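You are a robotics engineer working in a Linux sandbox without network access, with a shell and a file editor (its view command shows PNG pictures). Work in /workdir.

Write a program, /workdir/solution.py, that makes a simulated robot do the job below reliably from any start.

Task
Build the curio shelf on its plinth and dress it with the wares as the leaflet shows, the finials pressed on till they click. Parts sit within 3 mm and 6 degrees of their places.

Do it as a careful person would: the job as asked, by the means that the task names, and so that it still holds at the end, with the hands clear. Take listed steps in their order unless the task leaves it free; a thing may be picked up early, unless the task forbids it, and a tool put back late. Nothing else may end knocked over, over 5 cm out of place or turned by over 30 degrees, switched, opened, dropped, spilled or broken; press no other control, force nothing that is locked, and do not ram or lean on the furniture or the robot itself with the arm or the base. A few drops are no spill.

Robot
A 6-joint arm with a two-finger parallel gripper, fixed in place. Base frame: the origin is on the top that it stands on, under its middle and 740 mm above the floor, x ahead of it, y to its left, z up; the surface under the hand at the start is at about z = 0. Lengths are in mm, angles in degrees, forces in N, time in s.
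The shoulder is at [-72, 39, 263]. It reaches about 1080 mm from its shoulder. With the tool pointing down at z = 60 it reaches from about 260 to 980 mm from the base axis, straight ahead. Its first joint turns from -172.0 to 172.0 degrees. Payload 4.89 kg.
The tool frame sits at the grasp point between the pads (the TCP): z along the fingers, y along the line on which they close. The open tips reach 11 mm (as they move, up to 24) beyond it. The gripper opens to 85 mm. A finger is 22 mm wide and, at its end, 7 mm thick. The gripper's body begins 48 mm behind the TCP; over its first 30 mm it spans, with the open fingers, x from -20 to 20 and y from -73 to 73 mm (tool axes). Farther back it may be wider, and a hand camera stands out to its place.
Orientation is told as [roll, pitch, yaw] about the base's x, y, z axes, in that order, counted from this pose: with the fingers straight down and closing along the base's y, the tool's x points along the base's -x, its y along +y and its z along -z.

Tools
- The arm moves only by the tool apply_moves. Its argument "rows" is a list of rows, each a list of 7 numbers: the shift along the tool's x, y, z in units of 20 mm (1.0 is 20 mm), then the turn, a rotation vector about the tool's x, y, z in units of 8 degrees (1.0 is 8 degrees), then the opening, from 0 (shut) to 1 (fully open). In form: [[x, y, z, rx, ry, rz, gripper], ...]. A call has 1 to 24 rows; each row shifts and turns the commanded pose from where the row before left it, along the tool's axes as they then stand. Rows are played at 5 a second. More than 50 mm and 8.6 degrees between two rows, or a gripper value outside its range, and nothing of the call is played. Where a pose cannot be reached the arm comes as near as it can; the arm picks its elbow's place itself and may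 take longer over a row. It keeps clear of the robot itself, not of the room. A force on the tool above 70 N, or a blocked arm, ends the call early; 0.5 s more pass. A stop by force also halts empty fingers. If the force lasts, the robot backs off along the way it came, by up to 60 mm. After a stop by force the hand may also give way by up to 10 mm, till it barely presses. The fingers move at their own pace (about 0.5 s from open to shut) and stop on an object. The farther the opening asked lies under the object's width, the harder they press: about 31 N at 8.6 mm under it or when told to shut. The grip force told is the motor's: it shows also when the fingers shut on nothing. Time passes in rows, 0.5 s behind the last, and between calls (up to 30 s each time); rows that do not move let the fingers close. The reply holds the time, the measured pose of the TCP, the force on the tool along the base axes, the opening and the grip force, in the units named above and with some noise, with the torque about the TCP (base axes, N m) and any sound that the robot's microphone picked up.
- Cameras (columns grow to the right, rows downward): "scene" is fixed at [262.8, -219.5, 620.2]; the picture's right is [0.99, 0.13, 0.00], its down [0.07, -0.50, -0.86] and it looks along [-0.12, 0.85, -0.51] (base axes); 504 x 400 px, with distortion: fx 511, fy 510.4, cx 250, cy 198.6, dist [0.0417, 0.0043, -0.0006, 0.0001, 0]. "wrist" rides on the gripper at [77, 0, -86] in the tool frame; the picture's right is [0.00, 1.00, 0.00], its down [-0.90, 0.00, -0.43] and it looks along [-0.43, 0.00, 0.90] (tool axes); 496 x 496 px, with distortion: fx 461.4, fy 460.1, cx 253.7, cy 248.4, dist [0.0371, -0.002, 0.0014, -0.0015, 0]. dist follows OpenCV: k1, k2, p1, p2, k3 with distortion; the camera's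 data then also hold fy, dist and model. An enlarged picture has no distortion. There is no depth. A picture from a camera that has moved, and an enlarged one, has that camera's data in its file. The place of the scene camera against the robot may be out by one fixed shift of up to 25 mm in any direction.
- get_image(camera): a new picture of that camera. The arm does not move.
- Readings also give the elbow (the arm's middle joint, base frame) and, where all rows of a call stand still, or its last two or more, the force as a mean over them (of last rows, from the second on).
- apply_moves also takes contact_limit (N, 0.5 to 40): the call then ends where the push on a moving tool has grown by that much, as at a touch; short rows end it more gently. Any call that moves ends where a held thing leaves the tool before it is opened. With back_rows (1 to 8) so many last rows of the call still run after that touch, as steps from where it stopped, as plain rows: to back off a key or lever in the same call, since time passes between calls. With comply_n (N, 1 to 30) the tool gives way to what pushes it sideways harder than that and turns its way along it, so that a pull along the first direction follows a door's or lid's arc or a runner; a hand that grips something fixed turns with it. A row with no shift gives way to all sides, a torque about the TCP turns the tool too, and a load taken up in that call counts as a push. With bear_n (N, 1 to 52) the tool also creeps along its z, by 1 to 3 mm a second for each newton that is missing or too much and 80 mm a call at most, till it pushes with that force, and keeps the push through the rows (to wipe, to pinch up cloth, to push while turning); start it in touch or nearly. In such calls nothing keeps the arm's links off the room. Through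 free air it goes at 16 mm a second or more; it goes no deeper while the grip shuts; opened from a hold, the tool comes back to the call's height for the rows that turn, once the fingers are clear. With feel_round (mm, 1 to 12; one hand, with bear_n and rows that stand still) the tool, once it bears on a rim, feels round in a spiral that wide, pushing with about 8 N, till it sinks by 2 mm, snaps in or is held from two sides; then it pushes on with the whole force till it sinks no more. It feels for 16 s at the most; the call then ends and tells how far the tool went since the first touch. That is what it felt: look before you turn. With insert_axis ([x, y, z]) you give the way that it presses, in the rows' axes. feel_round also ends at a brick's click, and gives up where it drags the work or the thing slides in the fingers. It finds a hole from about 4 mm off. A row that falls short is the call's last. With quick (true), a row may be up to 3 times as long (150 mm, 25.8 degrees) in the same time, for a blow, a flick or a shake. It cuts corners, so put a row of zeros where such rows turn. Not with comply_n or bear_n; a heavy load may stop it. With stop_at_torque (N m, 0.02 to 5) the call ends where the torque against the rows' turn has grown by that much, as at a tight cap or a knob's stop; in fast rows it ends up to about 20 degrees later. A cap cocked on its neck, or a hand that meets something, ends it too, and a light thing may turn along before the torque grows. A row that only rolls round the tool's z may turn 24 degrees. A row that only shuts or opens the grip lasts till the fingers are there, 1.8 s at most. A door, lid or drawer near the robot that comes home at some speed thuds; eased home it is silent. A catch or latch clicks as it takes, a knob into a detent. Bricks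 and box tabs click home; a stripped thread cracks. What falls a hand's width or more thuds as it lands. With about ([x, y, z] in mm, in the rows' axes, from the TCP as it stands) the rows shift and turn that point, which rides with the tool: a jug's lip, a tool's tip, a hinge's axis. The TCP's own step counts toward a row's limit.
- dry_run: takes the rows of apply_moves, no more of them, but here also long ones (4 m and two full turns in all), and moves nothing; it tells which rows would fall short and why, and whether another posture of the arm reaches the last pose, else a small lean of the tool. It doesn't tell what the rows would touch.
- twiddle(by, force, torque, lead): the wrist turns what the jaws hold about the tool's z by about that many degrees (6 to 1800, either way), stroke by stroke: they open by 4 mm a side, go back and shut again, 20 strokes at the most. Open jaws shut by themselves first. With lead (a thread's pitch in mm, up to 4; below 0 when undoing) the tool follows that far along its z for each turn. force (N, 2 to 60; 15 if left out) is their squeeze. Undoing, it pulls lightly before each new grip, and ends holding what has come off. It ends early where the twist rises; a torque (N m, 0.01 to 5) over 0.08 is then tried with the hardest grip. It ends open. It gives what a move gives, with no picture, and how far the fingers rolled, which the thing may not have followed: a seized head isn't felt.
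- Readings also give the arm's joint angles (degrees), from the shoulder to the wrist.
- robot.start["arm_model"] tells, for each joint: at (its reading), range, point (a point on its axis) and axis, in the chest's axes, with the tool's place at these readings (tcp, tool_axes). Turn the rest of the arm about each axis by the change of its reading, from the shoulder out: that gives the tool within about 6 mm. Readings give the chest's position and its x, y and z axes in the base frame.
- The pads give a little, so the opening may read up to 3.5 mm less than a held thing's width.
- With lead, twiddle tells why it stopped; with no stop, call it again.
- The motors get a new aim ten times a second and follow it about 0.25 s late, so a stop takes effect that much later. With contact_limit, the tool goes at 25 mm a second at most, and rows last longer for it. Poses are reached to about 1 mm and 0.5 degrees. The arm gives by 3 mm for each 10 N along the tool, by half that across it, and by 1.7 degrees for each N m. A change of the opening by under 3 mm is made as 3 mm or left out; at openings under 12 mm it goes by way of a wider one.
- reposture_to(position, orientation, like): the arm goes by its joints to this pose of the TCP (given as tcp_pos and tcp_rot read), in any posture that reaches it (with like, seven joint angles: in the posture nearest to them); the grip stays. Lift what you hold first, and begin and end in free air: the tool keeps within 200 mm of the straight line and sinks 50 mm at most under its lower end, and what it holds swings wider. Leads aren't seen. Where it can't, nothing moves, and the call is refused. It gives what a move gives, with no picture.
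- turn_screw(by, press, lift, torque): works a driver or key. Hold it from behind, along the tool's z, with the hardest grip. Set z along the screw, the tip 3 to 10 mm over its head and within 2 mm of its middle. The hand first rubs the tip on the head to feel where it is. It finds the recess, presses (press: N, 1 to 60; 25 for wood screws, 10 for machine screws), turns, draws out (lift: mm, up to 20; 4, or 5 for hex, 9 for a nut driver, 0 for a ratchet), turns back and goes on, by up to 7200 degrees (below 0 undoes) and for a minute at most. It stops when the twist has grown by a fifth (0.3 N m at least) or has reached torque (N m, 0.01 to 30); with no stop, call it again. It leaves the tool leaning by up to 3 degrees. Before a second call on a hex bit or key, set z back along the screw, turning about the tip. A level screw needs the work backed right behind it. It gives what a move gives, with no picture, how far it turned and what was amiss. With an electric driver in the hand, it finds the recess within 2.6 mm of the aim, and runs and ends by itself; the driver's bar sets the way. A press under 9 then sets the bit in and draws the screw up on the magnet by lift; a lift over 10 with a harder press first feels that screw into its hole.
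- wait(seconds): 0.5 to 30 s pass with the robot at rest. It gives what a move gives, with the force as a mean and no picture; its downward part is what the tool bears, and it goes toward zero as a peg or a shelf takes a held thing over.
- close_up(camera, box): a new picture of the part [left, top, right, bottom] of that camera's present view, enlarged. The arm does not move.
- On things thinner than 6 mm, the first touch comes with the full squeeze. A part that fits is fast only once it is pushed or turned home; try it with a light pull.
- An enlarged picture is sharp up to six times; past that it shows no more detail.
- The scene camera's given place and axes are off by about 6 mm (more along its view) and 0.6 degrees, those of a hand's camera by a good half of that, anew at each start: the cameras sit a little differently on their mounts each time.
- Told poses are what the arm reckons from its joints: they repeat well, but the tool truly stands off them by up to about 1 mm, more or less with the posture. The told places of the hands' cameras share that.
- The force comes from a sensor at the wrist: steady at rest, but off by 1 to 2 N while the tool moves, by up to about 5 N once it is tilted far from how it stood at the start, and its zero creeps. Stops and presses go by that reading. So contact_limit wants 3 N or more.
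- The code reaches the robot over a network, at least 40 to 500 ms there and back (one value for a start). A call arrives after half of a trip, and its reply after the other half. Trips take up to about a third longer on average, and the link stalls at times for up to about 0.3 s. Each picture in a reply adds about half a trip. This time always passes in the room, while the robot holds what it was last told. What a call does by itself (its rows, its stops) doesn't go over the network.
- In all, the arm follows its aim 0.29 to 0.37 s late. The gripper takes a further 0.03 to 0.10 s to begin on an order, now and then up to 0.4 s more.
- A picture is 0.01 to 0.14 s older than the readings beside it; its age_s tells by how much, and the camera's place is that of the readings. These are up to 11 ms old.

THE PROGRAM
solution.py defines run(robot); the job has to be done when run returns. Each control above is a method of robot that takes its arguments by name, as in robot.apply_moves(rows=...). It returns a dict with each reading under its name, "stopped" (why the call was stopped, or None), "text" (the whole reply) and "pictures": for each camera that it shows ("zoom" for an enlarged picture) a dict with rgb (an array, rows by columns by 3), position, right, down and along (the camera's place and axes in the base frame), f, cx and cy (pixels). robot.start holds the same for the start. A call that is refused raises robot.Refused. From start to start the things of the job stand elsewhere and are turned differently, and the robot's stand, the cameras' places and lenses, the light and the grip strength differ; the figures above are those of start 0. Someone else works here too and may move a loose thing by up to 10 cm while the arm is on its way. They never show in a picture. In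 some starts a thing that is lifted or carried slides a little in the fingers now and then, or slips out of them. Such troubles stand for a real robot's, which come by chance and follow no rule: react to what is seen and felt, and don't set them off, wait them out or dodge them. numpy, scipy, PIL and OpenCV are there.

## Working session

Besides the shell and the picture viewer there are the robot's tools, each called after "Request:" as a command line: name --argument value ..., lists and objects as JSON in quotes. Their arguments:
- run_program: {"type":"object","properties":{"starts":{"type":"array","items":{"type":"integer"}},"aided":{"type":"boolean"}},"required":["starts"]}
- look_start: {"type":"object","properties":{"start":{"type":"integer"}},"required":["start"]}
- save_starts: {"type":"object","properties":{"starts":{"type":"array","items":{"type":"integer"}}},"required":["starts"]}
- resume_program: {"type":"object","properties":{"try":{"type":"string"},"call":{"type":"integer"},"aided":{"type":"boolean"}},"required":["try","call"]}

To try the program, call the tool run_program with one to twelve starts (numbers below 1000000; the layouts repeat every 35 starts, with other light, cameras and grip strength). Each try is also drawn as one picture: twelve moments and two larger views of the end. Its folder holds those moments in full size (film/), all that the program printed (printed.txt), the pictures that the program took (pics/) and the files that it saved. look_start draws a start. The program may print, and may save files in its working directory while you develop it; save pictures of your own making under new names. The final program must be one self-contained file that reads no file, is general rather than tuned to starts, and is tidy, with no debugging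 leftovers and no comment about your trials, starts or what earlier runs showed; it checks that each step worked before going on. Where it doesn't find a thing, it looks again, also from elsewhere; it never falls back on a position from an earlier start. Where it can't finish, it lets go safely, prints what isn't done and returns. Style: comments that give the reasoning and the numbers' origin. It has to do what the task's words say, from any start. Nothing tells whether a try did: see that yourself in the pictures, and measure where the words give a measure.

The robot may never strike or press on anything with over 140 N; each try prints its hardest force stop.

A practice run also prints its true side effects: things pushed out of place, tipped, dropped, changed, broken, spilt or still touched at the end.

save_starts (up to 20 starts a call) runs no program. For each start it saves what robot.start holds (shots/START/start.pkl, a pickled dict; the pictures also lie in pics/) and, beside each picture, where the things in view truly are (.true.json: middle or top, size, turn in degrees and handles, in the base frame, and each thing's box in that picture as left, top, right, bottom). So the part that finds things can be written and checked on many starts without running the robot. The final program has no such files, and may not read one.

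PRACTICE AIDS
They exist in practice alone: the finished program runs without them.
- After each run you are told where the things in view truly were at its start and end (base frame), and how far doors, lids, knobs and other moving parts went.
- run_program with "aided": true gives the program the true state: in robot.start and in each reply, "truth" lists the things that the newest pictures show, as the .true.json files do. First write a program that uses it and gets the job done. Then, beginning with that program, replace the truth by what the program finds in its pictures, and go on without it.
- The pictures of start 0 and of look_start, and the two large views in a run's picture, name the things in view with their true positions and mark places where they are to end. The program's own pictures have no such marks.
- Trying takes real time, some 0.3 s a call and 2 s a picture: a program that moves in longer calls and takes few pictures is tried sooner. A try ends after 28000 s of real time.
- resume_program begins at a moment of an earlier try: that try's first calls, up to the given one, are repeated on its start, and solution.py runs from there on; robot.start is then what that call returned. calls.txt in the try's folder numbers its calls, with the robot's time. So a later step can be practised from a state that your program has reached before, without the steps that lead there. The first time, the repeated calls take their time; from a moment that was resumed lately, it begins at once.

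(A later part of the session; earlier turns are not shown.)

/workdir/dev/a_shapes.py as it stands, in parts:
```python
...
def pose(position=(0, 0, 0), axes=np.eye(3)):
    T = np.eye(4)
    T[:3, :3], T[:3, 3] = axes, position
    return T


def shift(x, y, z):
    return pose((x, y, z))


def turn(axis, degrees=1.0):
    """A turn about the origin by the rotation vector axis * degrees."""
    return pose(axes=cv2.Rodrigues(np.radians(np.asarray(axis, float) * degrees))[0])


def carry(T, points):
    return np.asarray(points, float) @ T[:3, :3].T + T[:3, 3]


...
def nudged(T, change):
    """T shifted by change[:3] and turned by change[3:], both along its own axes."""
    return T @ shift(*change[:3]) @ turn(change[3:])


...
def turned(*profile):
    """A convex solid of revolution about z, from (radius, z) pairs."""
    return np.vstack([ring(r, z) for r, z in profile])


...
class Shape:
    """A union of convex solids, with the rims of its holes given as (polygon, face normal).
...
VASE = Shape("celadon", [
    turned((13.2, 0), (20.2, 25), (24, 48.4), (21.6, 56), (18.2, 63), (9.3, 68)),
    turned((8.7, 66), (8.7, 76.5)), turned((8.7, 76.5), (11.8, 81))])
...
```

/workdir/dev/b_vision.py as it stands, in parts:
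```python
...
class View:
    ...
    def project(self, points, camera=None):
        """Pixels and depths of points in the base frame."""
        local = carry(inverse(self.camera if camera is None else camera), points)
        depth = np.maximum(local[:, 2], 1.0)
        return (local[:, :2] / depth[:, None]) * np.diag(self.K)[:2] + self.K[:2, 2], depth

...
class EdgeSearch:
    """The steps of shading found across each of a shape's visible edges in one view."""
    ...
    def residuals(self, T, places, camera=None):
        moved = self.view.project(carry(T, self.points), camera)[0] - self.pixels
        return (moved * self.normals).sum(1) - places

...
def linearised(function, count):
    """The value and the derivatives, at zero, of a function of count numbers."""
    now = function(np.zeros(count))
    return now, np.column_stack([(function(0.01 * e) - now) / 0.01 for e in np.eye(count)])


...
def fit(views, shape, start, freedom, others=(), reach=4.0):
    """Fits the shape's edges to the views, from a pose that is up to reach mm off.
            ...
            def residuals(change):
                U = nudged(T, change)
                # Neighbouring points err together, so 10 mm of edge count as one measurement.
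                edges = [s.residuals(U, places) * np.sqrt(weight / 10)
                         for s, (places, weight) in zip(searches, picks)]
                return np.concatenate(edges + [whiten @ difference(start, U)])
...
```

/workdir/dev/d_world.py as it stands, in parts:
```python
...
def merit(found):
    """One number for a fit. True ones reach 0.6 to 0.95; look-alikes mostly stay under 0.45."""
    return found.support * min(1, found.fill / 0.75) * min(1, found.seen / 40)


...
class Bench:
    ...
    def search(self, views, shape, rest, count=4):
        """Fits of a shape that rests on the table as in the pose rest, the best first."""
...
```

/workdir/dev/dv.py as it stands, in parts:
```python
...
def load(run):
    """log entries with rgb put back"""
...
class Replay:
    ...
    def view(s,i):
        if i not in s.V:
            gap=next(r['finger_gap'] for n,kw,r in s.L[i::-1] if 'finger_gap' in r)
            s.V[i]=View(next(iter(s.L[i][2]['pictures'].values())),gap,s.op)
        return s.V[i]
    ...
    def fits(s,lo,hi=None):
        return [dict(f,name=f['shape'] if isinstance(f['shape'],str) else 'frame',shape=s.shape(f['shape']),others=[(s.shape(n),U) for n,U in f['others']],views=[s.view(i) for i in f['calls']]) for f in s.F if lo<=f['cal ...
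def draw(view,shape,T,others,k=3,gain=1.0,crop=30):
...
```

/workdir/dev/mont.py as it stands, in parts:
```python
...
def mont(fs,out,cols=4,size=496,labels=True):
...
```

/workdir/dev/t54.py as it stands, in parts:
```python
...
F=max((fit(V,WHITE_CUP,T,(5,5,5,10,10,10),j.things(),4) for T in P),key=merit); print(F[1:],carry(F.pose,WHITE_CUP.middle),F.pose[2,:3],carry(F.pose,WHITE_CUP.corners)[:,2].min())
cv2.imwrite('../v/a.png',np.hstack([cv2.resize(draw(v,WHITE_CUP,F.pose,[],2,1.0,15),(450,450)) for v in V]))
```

```bash
cd /workdir/dev; export OMP_NUM_THREADS=1; cat > ok2.py <<'E'
"""ok2.py RUNPREFIX... : signed final errors; plinth yaw from the program"""
import pickle,glob,sys,numpy as np,collections
np.set_printoptions(precision=1,suppress=True,linewidth=200)
PL={'medium upright':[(-120,52),(0,52)],'tallest upright':[(120,77)],'short upright':[(24,112),(52,162)],'tall upright':[(-92,137)],'long shelf board':[(-48,87)],'short shelf board':[(73,137)],'top shelf board':[(-20,191)],'show cup':[(-60,33.5),(-44,103.5),(88,153.5)],'bud vase':[(62,59.5)],'show teapot':[(-27,214)],'show teapot lid':[(-20,243.5)],'brass finial':[(-110,203.5),(70,203.5)]}
E=collections.defaultdict(list)
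for d in sorted(sum((glob.glob(f'/workdir/runs/{a}*') for a in sys.argv[1:]),[])):
    L=pickle.load(open(d+'/log.pkl','rb')); T=[(i,t) for i,(n,k,r) in enumerate(L) for t in r.get('truth') or []]
    if not T: continue
    S=pickle.load(open(d+'/snaps.pkl','rb'))[-1]; M=S['parts'][-3]['pose']; ex=M[:2,0]/np.linalg.norm(M[:2,0])
    P=[t for i,t in T if t['name']=='shelf plinth'][-1]
    for name,pl in PL.items():
        for x,z in pl:
            c=[np.array(t['centre'],float) for i,t in T if t['name']==name]
            e=[np.array([(p[:2]-P['centre'][:2])@ex-x,(p[:2]-P['centre'][:2])@(-ex[1],ex[0]),p[2]-z]) for p in c]
            e=[v for v in e if np.abs(v).max()<8]
            if e: E[name,x].append(e[-1])
for k,v in E.items():
    v=np.array(v); r=np.hypot(*v[:,:2].T); print('%-28s'%str(k),len(v),'mean',v.mean(0),'sd',v.std(0),'top',np.sort(r)[-4:])
E
python3 ok2.py 041 049 05
```

```text
('medium upright', -120)     32 mean [0.2 0.  0. ] sd [0.5 0.8 0. ] top [1.3 1.5 1.9 2. ]
('medium upright', 0)        32 mean [ 0.3 -0.   0. ] sd [0.5 0.4 0. ] top [1.  1.  1.  1.4]
('tallest upright', 120)     31 mean [-0.1  0.   0. ] sd [0.4 0.8 0. ] top [1.3 1.5 1.6 1.6]
('short upright', 24)        29 mean [-0.2  0.1  0. ] sd [0.6 0.7 0. ] top [1.5 1.5 1.6 1.9]
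('short upright', 52)        27 mean [-0.3 -0.   0. ] sd [0.6 0.7 0. ] top [1.6 1.7 1.8 1.9]
('tall upright', -92)        29 mean [0.1 0.1 0. ] sd [0.6 0.7 0. ] top [1.3 1.4 1.4 1.6]
('long shelf board', -48)    30 mean [0.2 0.  0.1] sd [0.6 0.6 0.7] top [1.1 1.2 1.3 1.5]
('short shelf board', 73)    27 mean [-0.3  0.   0. ] sd [0.6 0.5 0. ] top [1.3 1.5 1.5 1.5]
('top shelf board', -20)     26 mean [-0.4  0.   0. ] sd [0.7 0.7 0. ] top [1.3 1.5 1.5 2.3]
('show cup', -60)            30 mean [ 0.3  0.1 -0.5] sd [0.9 1.  0. ] top [2.  2.1 2.4 2.5]
('show cup', -44)            29 mean [ 0.6 -0.1 -0.5] sd [1.1 0.9 0. ] top [2.2 2.4 2.6 2.6]
('show cup', 88)             27 mean [-0.4 -0.1 -0.5] sd [1.1 0.8 0. ] top [1.9 2.4 2.5 2.6]
('bud vase', 62)             30 mean [ 1.   0.  -0.5] sd [0.9 1.  0. ] top [2.4 2.4 2.6 2.9]
('show teapot', -27)         25 mean [0.2 0.1 0. ] sd [0.7 1.  0. ] top [1.5 1.8 2.2 2.4]
('show teapot lid', -20)     25 mean [-0.1  0.1 -0.5] sd [1.2 1.4 0. ] top [2.7 2.7 3.4 3.7]
('brass finial', 70)         3 mean [0.2 0.5 0.5] sd [0.1 0.2 0. ] top [0.4 0.5 0.8]
('brass finial', -110)       2 mean [0.  0.6 0.5] sd [0.3 0.  0. ] top [0.7 0.7]
```

```bash
cd /workdir/dev; export OMP_NUM_THREADS=1; cat > t60.py <<'E'
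"""true offset of each ware just after placing against what the program saw"""
import pickle,glob,sys,re,numpy as np,collections
np.set_printoptions(precision=2,suppress=True,linewidth=200)
TN={'red cup':('show cup',-60,33.5),'white cup':('show cup',-44,103.5),'blue cup':('show cup',88,153.5),'vase':('bud vase',62,59.5),'teapot':('show teapot',-27,214),'lid':('show teapot lid',-20,243.5)}
vec=lambda s:[np.array(m.split(),float) for m in re.findall(r'\[([-\d. e]+)\]',s)]
R=collections.defaultdict(list)
for d in sorted(sum((glob.glob(f'/workdir/runs/{a}*') for a in sys.argv[1:]),[])):
    L=pickle.load(open(d+'/log.pkl','rb')); T=[(i,t) for i,(n,k,r) in enumerate(L) for t in r.get('truth') or []]
    if not T: continue
    S=pickle.load(open(d+'/snaps.pkl','rb'))[-1]; M=S['parts'][-3]['pose']; ex=M[:2,0]/np.linalg.norm(M[:2,0]); B=np.array([ex,(-ex[1],ex[0])])
    P=[t for i,t in T if t['name']=='shelf plinth'][-1]; name=None
    for l in open(d+'/trace.txt'):
        m=re.match(r'\[(\d+)\] == (.*) put_',l)
        if m: name=m.group(2); continue
        if name not in TN: continue
        if ' down ' in l:
            call=int(vec(l)[0][0]); dn=vec(l)[1]; r=L[call][2]
            from scipy.spatial.transform import Rotation
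            Rm=Rotation.from_euler('xyz',r['tcp_rot'],degrees=True).as_matrix()@np.diag([-1.,1,-1]); drift=B@(Rm@dn[:3])[:2]
        if ' placed ' in l:
            call=int(vec(l)[0][0]); tn,x,z=TN[name]
            e=[np.r_[B@(np.array(t['centre'][:2])-P['centre'][:2])-(x,0),t['centre'][2]-z] for i,t in T if t['name']==tn and call<=i<=call+3]
            e=[v for v in e if np.abs(v).max()<8]
            if e: R[name].append(np.r_[e[0][:2],drift])
for k,v in R.items():
    v=np.array(v); e,dr=v[:,:2],v[:,2:]
    print('%-10s'%k,len(v),'true mean',e.mean(0),'sd',e.std(0),'| drift mean',dr.mean(0),'sd',dr.std(0),'| rest mean',(e-dr).mean(0),'sd',(e-dr).std(0))
E
python3 t60.py 041 049 05
```

```text
red cup    28 true mean [0.19 0.04] sd [0.86 0.94] | drift mean [0.02 0.03] sd [0.49 0.57] | rest mean [0.17 0.01] sd [0.59 0.67]
vase       30 true mean [0.94 0.  ] sd [1.02 1.04] | drift mean [ 0.  -0.1] sd [0.41 0.55] | rest mean [0.93 0.1 ] sd [0.95 0.78]
white cup  27 true mean [ 0.72 -0.02] sd [1.07 0.83] | drift mean [0.22 0.08] sd [0.44 0.38] | rest mean [ 0.5 -0.1] sd [0.92 0.75]
blue cup   26 true mean [-0.11  0.  ] sd [0.96 0.86] | drift mean [ 0.08 -0.04] sd [0.46 0.37] | rest mean [-0.19  0.04] sd [0.75 0.91]
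teapot     24 true mean [0.15 0.17] sd [0.8  0.98] | drift mean [0.17 0.02] sd [0.4  0.38] | rest mean [-0.03  0.14] sd [0.69 1.06]
lid        24 true mean [-0.14  0.03] sd [1.21 1.43] | drift mean [-0.04 -0.04] sd [0.75 0.88] | rest mean [-0.11  0.07] sd [0.98 1.07]
```

```bash
cd /workdir/dev; export OMP_NUM_THREADS=1; python3 - <<'E'
s=open('t60.py').read()
s=s.replace("drift=B@(Rm@dn[:3])[:2]","drift=B@(Rm@dn[:3])[:2]; tx=B@Rm[:2,0]; tx/=np.linalg.norm(tx); TF=np.array([tx,(-tx[1],tx[0])]); lean=np.degrees(np.arccos(-Rm[2,2]))")
s=s.replace("if e: R[name].append(np.r_[e[0][:2],drift])","if e: R[name].append(np.r_[e[0][:2],drift,TF@(e[0][:2]-drift),tx,vec(l)[1][:2],lean])")
s=s[:s.index("for k,v in R.items()")]+'''
for k,v in R.items():
    v=np.array(v); e,dr,t,tx,pl=v[:,:2],v[:,2:4],v[:,4:6],v[:,6:8],v[:,8:10]
    A=np.vstack([np.column_stack([np.ones(len(v)),0*v[:,0],tx[:,0],-tx[:,1]]),np.column_stack([0*v[:,0],np.ones(len(v)),tx[:,1],tx[:,0]])]); b=(e-dr).T.ravel(); c=np.linalg.lstsq(A,b,rcond=None)[0]
    print('%-10s'%k,'tool mean',t.mean(0),'sd',t.std(0),'tx mean',tx.mean(0),'| plinth,tool bias',c,'res %.2f'%(b-A@c).std(),'| placed mean',pl.mean(0),'sd',pl.std(0),'true-placed',(e-pl).mean(0),(e-pl).std(0),'lean %.0f'%v[:,10].mean())
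'''
open('t61.py','w').write(s)
E
python3 t61.py 041 049 05
```

```text
red cup    tool mean [-0.31 -0.14] sd [0.56 0.63] tx mean [-0.56 -0.05] | plinth,tool bias [ 0.01 -0.12 -0.31 -0.2 ] res 0.59 | placed mean [-0.23 -0.11] sd [0.64 0.62] true-placed [0.42 0.16] [0.83 0.66] lean 1
vase       tool mean [-1.13 -0.25] sd [0.73 0.72] tx mean [-0.64 -0.07] | plinth,tool bias [ 0.38 -0.24 -0.91 -0.43] res 0.68 | placed mean [-0.11 -0.22] sd [0.59 0.69] true-placed [1.05 0.22] [0.77 0.55] lean 6
white cup  tool mean [-0.05 -0.02] sd [1.09 0.69] tx mean [ 0.41 -0.17] | plinth,tool bias [ 0.65 -0.13 -0.34 -0.07] res 0.81 | placed mean [0.83 0.03] sd [0.64 0.6 ] true-placed [-0.11 -0.05] [0.72 0.62] lean 7
blue cup   tool mean [-0.17 -0.07] sd [0.74 0.93] tx mean [-0.   -0.03] | plinth,tool bias [-0.19  0.03 -0.17 -0.06] res 0.83 | placed mean [-0.01 -0.  ] sd [0.63 0.5 ] true-placed [-0.1  0. ] [0.79 0.79] lean 3
teapot     tool mean [-0.13 -0.06] sd [0.68 1.07] tx mean [-0.67 -0.02] | plinth,tool bias [-0.2   0.18 -0.26  0.06] res 0.88 | placed mean [ 0.11 -0.05] sd [0.44 0.29] true-placed [0.04 0.21] [0.67 0.9 ] lean 2
lid        tool mean [ 0.08 -0.2 ] sd [0.97 1.06] tx mean [-0.56  0.  ] | plinth,tool bias [-0.09 -0.07  0.04 -0.24] res 1.01 | placed mean [0.3  0.02] sd [0.62 0.65] true-placed [-0.45  0.01] [0.84 1.22] lean 4
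```

```bash
cd /workdir/dev; export OMP_NUM_THREADS=1; cat > t62.py <<'E'
from dv import *
ims=[]
for run in sys.argv[2:]:
    R=Replay(run); F=[f for f in R.F if f['shape']==sys.argv[1] and len(f['calls'])==1]
    calls=sorted({f['call'] for f in F}); tr=open(R.d+'/trace.txt').read()
    import re
    name={'VASE':'vase','LID':'lid','TEAPOT':'teapot'}[sys.argv[1]]
    seg=tr[tr.rindex('== '+name):]; c1=int(re.search(r'\[(\d+)\]  placed',seg).group(1)); c0=[int(c) for c in re.findall(r'\[(\d+)\]  miss',seg) if int(c)<c1][-1]; c2=int(re.search(r'\[(\d+)\]  refit',seg).group(1))
    row=[]
    for c in (c2,c0,c1):
        f=[f for f in R.fits(c) if f['name']==sys.argv[1]][0]
        row.append(cv2.resize(draw(f['views'][0],f['shape'],f['T'],f['others'],k=4,gain=1.2,crop=8),(520,520),interpolation=cv2.INTER_AREA))
    ims.append(np.hstack(row))
cv2.imwrite('../v/a.png',np.vstack(ims))
E
python3 t62.py VASE 054_start113 054_start115
```

```text
(no output)
```

View /workdir/v/a.png

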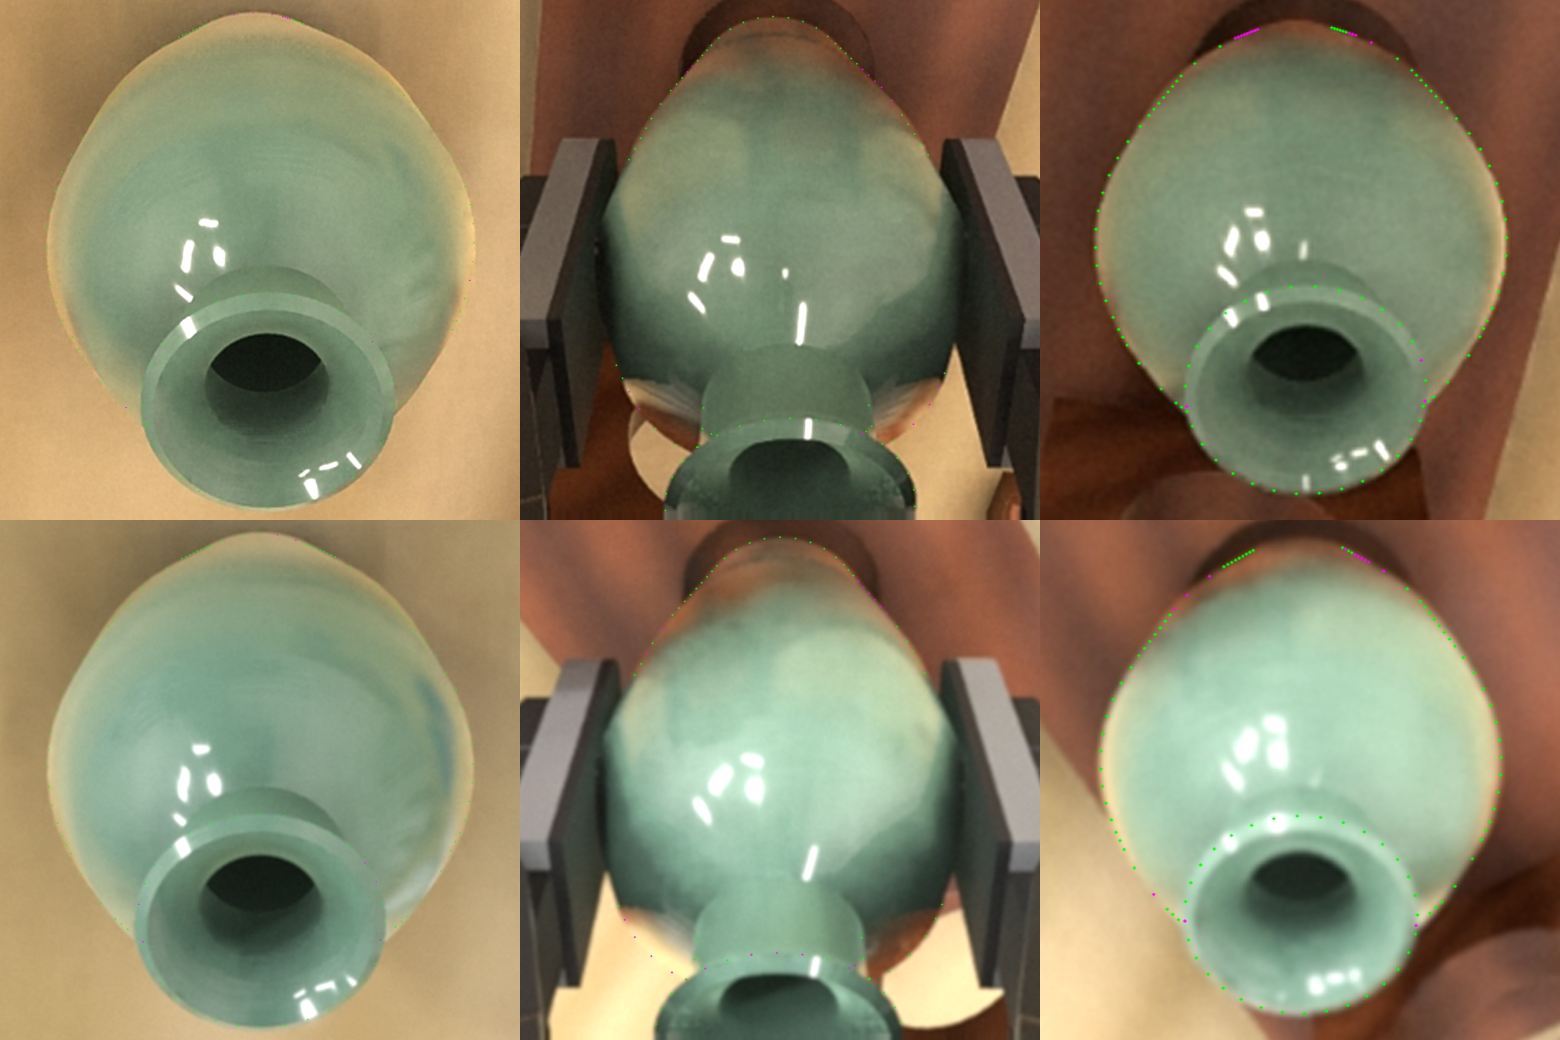

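```bash
cd /workdir/dev; cat shapefit.py | head -60; grep -H "FOUND vase\|FOUND lid\|FOUND teapot" /workdir/runs/0[345]*/trace.txt | cut -c15-130
```

```text
from dv import *
import re
from scipy.spatial import cKDTree
def data(run):
    L=load(run); op=Optics(); W=pickle.load(open(f'../runs/{run}/world.pkl','rb')); op.mount_error=W['mount']; op.table=W['table']; op.calibrated=True
    V=views_of(L,op); S={}
    for l in open(f'../runs/{run}/trace.txt'):
        m=re.match(r'\[(\d+)\] shot (.*)',l)
        if m: S.setdefault(m[2],[]).append(V[int(m[1])])
    return W,S
def obs(names,extra=()):
    O=[]
    for run in ('011_start27','011_start24'):
        W,S=data(run)
        for n in names: O+=[[v,W['poses'][n]] for v in S[n]]
    for run,name in extra:
        R=Replay(run); best={}
        for f in R.fits(0,9999):
            if f['name']==name and len(f['views'])==1 and (f['call'] not in best): best[f['call']]=[f['views'][0],f['T']]
        O+=best.values()
    return O
def optimise(make,theta,O,sigma,colour,iters=8,yaw_sd=30):
    theta=np.array(theta,float); th0=theta.copy(); n=len(theta)
    verts=lambda th: np.vstack(make(th)[0]+[r for r,_ in make(th)[1]])
    for it in range(iters):
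        sh=Shape(colour,*make(theta)); V0=verts(theta); dV=np.array([verts(theta+.01*e)-V0 for e in np.eye(n)])/.01
        tree=cKDTree(V0); H=np.diag(1/np.broadcast_to(sigma,n)**2); g=H@(theta-th0); sup=[]
        for o in O:
            v,T=o; f=fit([v],sh,T,np.diag(1/np.array([50,50,1,.1,.1,yaw_sd]))@np.kron(np.eye(2),T[:3,:3]),(),2 if it==0 else 1); o[1]=T=f.pose; sup.append(f.support)
            s=EdgeSearch(v,sh,T,(),3.0); pl,w=s.best(T,1.5 if it<iters/2 else .6); w=w/max(w.mean(),1e-9)*.2
            d,i=tree.query(s.points,4); k=1/(d+.05)**2; k/=k.sum(1,keepdims=True); dP=(dV[:,i]*k[None,...,None]).sum(2)
            J=np.column_stack([((v.project(carry(T,s.points+.01*dp))[0]-s.pixels)*s.normals).sum(1)/.01 for dp in dP])
            r,Jp=linearised(lambda c:s.residuals(nudged(T,c),pl),6)
            sw=np.sqrt(w)/s.scale/.3; J,Jp,r=J*sw[:,None],Jp*sw[:,None],r*sw
            Hp=Jp.T@Jp+(lambda W:W.T@W)(on_level(T,.7,.1)); A=J.T@Jp@np.linalg.inv(Hp)
            H=H+J.T@J-A@Jp.T@J; g=g+J.T@r-A@Jp.T@r
        theta-=np.clip(np.linalg.solve(H,g),-1,1)
        if it in(0,iters-1): print(it,np.mean(sup).round(3),np.round(sup,2))
    return theta
def show(sh,O,out='../v/a.png',n=12):
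    mont([draw(v,sh,fit([v],sh,T,on_level(T,1),(),1).pose,(),k=2,crop=10) for v,T in O[:n]],out,5,380)
if __name__=='__main__':
  if sys.argv[1]=='teapot':
    zs=(0,6,15,23,32,41)
    def make(t):
        h=t[7:28].reshape(7,3); s=t[28:43].reshape(5,3)[:4]
        return [turned(*zip(t[:7],zs+(t[44],))),*tube(*h),*tube(*s)],[(ring(t[43],t[44]),Z),(ring(t[45],t[46]),Z)]
    th=[19.5,26,30.7,32.3,31,27.2,22.5,-26.4,38.3,5,-35.4,42.5,4.7,-43.9,41,4.3,-48,33.6,4,-46.8,24.5,3.9,-40.6,16.9,4,-30.4,13.6,5, 25.5,25,12.5,27,33,10,31,42,6,35,48,3.7,0,0,0, 14.8,46.5,17.8,49,2.6,48.5,36]
    O=obs(['teapot'],[('015','TEAPOT')]); t=optimise(make,th,O,1.5,'wood',10); print(t.round(1).tolist()); print(np.array([(heading(T[:3,0]),T[2,3]) for v,T in O]).T); show(Shape('wood',*make(t)),O)
  if sys.argv[1]=='vase':
    def make(t):
        return [turned((t[0],0),(t[1],12),(t[2],25),(t[3],38),(t[4],t[5]),(t[6],56),(t[7],63),(t[8],t[9])),turned((t[10],66),(t[10],t[11])),turned((t[10],t[11]),(t[12],t[13]),(t[14],81))],[]
    th=[13.6,17,20,22.5,23.7,47.5,21,16.7,8.3,67,8.3,76,11.5,79.5,10.8]
    O=obs(['vase'],[('015','VASE'),('016','VASE')]); t=optimise(make,th,O,1.5,'celadon',10); print(t.round(1).tolist()); show(Shape('celadon',*make(t)),O)
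041_start25/trace.txt:[289] FOUND vase [ 590.13 -195.76   58.89] [-0.05 -0.05  1.  ] 0.63
041_start34/trace.txt:[108] FOUND teapot [ 177.25 -722.72   24.72] [-0.  0.  1.] 0.94
043_start21/trace.txt:[308] FOUND vase [476.59 -77.19  40.5 ] [-0.  0.  1.] 0.71
043_start21/trace.txt:[873] FOUND lid [ 774.42 -476.5    13.5 ] [0. 0. 1.] 0.79
043_start21/trace.txt:[942] FOUND lid [ 377.39 -248.16  250.31] [-0.09 -0.    1.  ] 0.87
043_start35/trace.txt:[310] FOUND vase [284.51 640.81  58.96] [-0. -0.  1.] 0.84
043_start36/trace.txt:[411] FOUND vase [ -21.12 -525.29   22.81] [-0.21  0.96  0.19] 0.89
046_start36/trace.txt:[34] FOUND vase [ -30.43 -495.46   20.69] [-0.34  0.92  0.2 ] 0.85
046_start36/trace.txt:[90] FOUND vase [   4.89 -603.69   58.69] [-0.   -0.01  1.  ] 0.88
049_start103/trace.txt:[769] FOUND teapot [ 492.59 -567.89   26.21] [-0.01 -0.    1.  ] 0.93
049_start103/trace.txt:[833] FOUND lid [ 424.28 -226.45   15.96] [0.02 0.02 1.  ] 0.83
049_start106/trace.txt:[262] FOUND vase [ 303.94 -248.03   39.43] [-0.   -0.01  1.  ] 0.79
049_start106/trace.txt:[933] FOUND teapot [  91.26 -615.55  214.03] [0.   0.01 1.  ] 0.92
049_start106/trace.txt:[976] FOUND lid [  85.13 -616.6   244.67] [-0.01 -0.01  1.  ] 0.87
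```

```bash
cd /workdir/dev; export OMP_NUM_THREADS=1; cat > t63.py <<'E'
from dv import *
import re
from scipy.spatial import cKDTree
G=[]
for run,call in (('043_start36',411),('046_start36',34),('043_start21',308),('049_start106',262),('043_start35',310),('046_start36',90)):
    R=Replay(run); cs=[i for i,(n,k,r) in enumerate(R.L) if n in('get_image','close_up') and i<=call][-4:]
    l=[l for l in open(R.d+'/trace.txt') if l.startswith('[%d] FOUND vase'%call)][0]; m,zr=[np.array(x.split(),float) for x in re.findall(r'\[([-\d. e]+)\]',l)[1:3]]
    V=[R.view(c) for c in cs]; tilt=np.degrees(np.arccos(min(zr[2],1)))
    best=max((fit(V,VASE,pose(m)@turn(Z,y)@turn(Y,tilt)@shift(*-VASE.middle),(3,3,3,10,10,10),(),4) for y in (range(0,360,20) if tilt>20 else [0])),key=merit)
    print(run,cs,merit(best),tilt,flush=True); G.append([V,best.pose])
pickle.dump(G,open('/tmp/vase.pkl','wb'))
ims=[draw(v,VASE,T,(),k=2,gain=1.1,crop=6) for V,T in G[:2] for v in V]
mont(ims,'../v/a.png',4,400)
E
python3 t63.py
```

```text
043_start36 [402, 405, 408, 411] 0.602591713097664 79.04721580110888
046_start36 [25, 28, 31, 34] 0.8335378457685065 78.46304096718453
043_start21 [299, 302, 305, 308] 0.7003379545848474 0.0
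049_start106 [253, 256, 259, 262] 0.7820959302012709 0.0
043_start35 [301, 304, 307, 310] 0.832595124330517 0.0
046_start36 [81, 84, 87, 90] 0.8603884795241709 0.0
```

View /workdir/v/a.png

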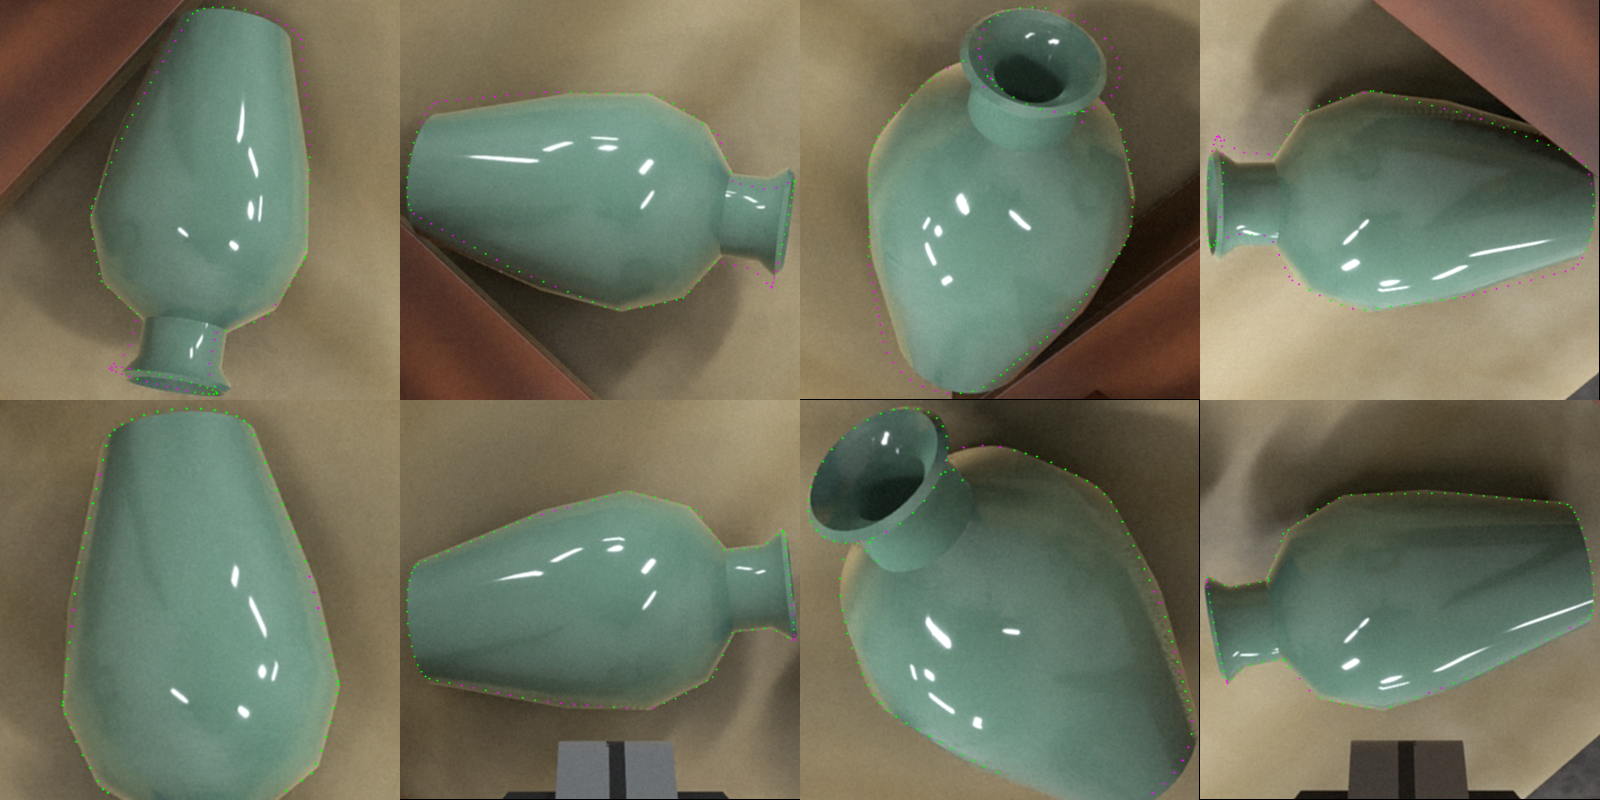

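```bash
cd /workdir/dev; export OMP_NUM_THREADS=1; cat > t64.py <<'E'
from dv import *
from scipy.spatial import cKDTree
G=pickle.load(open('/tmp/vase.pkl','rb'))
V,T=G[0]; m=pose(carry(T,VASE.middle)); G[0][1]=max((fit(V,VASE,m@turn(Z,y)@inverse(m)@T,(3,3,3,10,10,10),(),4) for y in (-10,-6,6,10)),key=merit).pose
G=G[:4]
def make(t): return [turned((t[0],0),(t[1],t[2]),(t[3],t[4]),(t[5],t[6]),(t[7],t[8])),turned((t[7],t[8]-2),(t[9],t[10])),turned((t[9],t[10]),(t[11],t[12]),(t[13],81))],[]
theta=np.array([13.2,20.5,27,24,49,19,62,9,68,8.7,76.5,11.8,80,11]); th0=theta.copy(); n=len(theta)
verts=lambda th: np.vstack(make(th)[0])
for it in range(14):
    sh=Shape('celadon',*make(theta)); V0=verts(theta); dV=np.array([verts(theta+.01*e)-V0 for e in np.eye(n)])/.01
    tree=cKDTree(V0); H=np.eye(n)/3**2; g=H@(theta-th0); sup=[]
    for gi,o in enumerate(G):
        V,T=o; o[1]=T=(f:=fit(V,sh,T,(5,5,5,10,10,10) if gi<2 else (5,5,.3,.1,.1,1),(),1.5)).pose; sup.append(f.support)
        for v in V:     # each view may be off by a little on its own
            U=fit([v],sh,T,(.5,.5,.3,.1,.1,.1),(),1).pose
            s=EdgeSearch(v,sh,U,(),3.0); pl,w=s.best(U,1.0 if it<7 else .5); w=w/max(w.mean(),1e-9)*.2
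            d,i=tree.query(s.points,40); same=np.abs(np.arctan2(V0[i][...,1],V0[i][...,0])-np.arctan2(s.points[:,1],s.points[:,0])[:,None])<.11
            k=(same+1e-4)/(d+.05)**1.5; k/=k.sum(1,keepdims=True); dP=(dV[:,i]*k[None,...,None]).sum(2)
            J=np.column_stack([((v.project(carry(U,s.points+.01*dp))[0]-s.pixels)*s.normals).sum(1)/.01 for dp in dP])
            r,Jp=linearised(lambda c:s.residuals(nudged(U,c),pl),6)
            sw=np.sqrt(w)/s.scale/.3; J,Jp,r=J*sw[:,None],Jp*sw[:,None],r*sw
            Hp=Jp.T@Jp+np.diag(1/np.array([.7,.7,.5,.3,.3,.3])**2); A=J.T@Jp@np.linalg.inv(Hp)
            H=H+J.T@J-A@Jp.T@J; g=g+J.T@r-A@Jp.T@r
    theta-=np.clip(np.linalg.solve(H,g),-1,1)
    if it%4==1: print(it,np.round(sup,2),theta.round(1).tolist(),flush=True)
sh=Shape('celadon',*make(theta))
mont([draw(v,sh,fit([v],sh,T,(.5,.5,.3,.1,.1,.1),(),1).pose,(),k=2,gain=1.1,crop=6) for V,T in (G[0],G[3]) for v in V],'../v/a.png',4,400)
E
python3 t64.py
```

```text
1 [0.92 0.89 0.75 0.78] [13.5, 21.5, 28.2, 24.1, 48.1, 19.3, 61.3, 8.9, 68.1, 8.8, 76.6, 12.0, 80.4, 11.4]
5 [0.9  0.93 0.73 0.76] [13.8, 22.0, 30.1, 24.1, 48.1, 19.4, 61.1, 8.7, 68.3, 8.9, 76.2, 11.7, 80.1, 11.7]
9 [0.88 0.93 0.73 0.79] [13.9, 22.0, 30.2, 24.1, 48.3, 19.3, 61.2, 8.7, 68.5, 8.9, 76.4, 11.3, 79.9, 12.4]
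13 [0.9  0.91 0.73 0.79] [13.9, 22.0, 30.2, 24.1, 48.3, 19.3, 61.2, 8.6, 68.5, 9.0, 76.4, 11.4, 79.5, 12.1]
```

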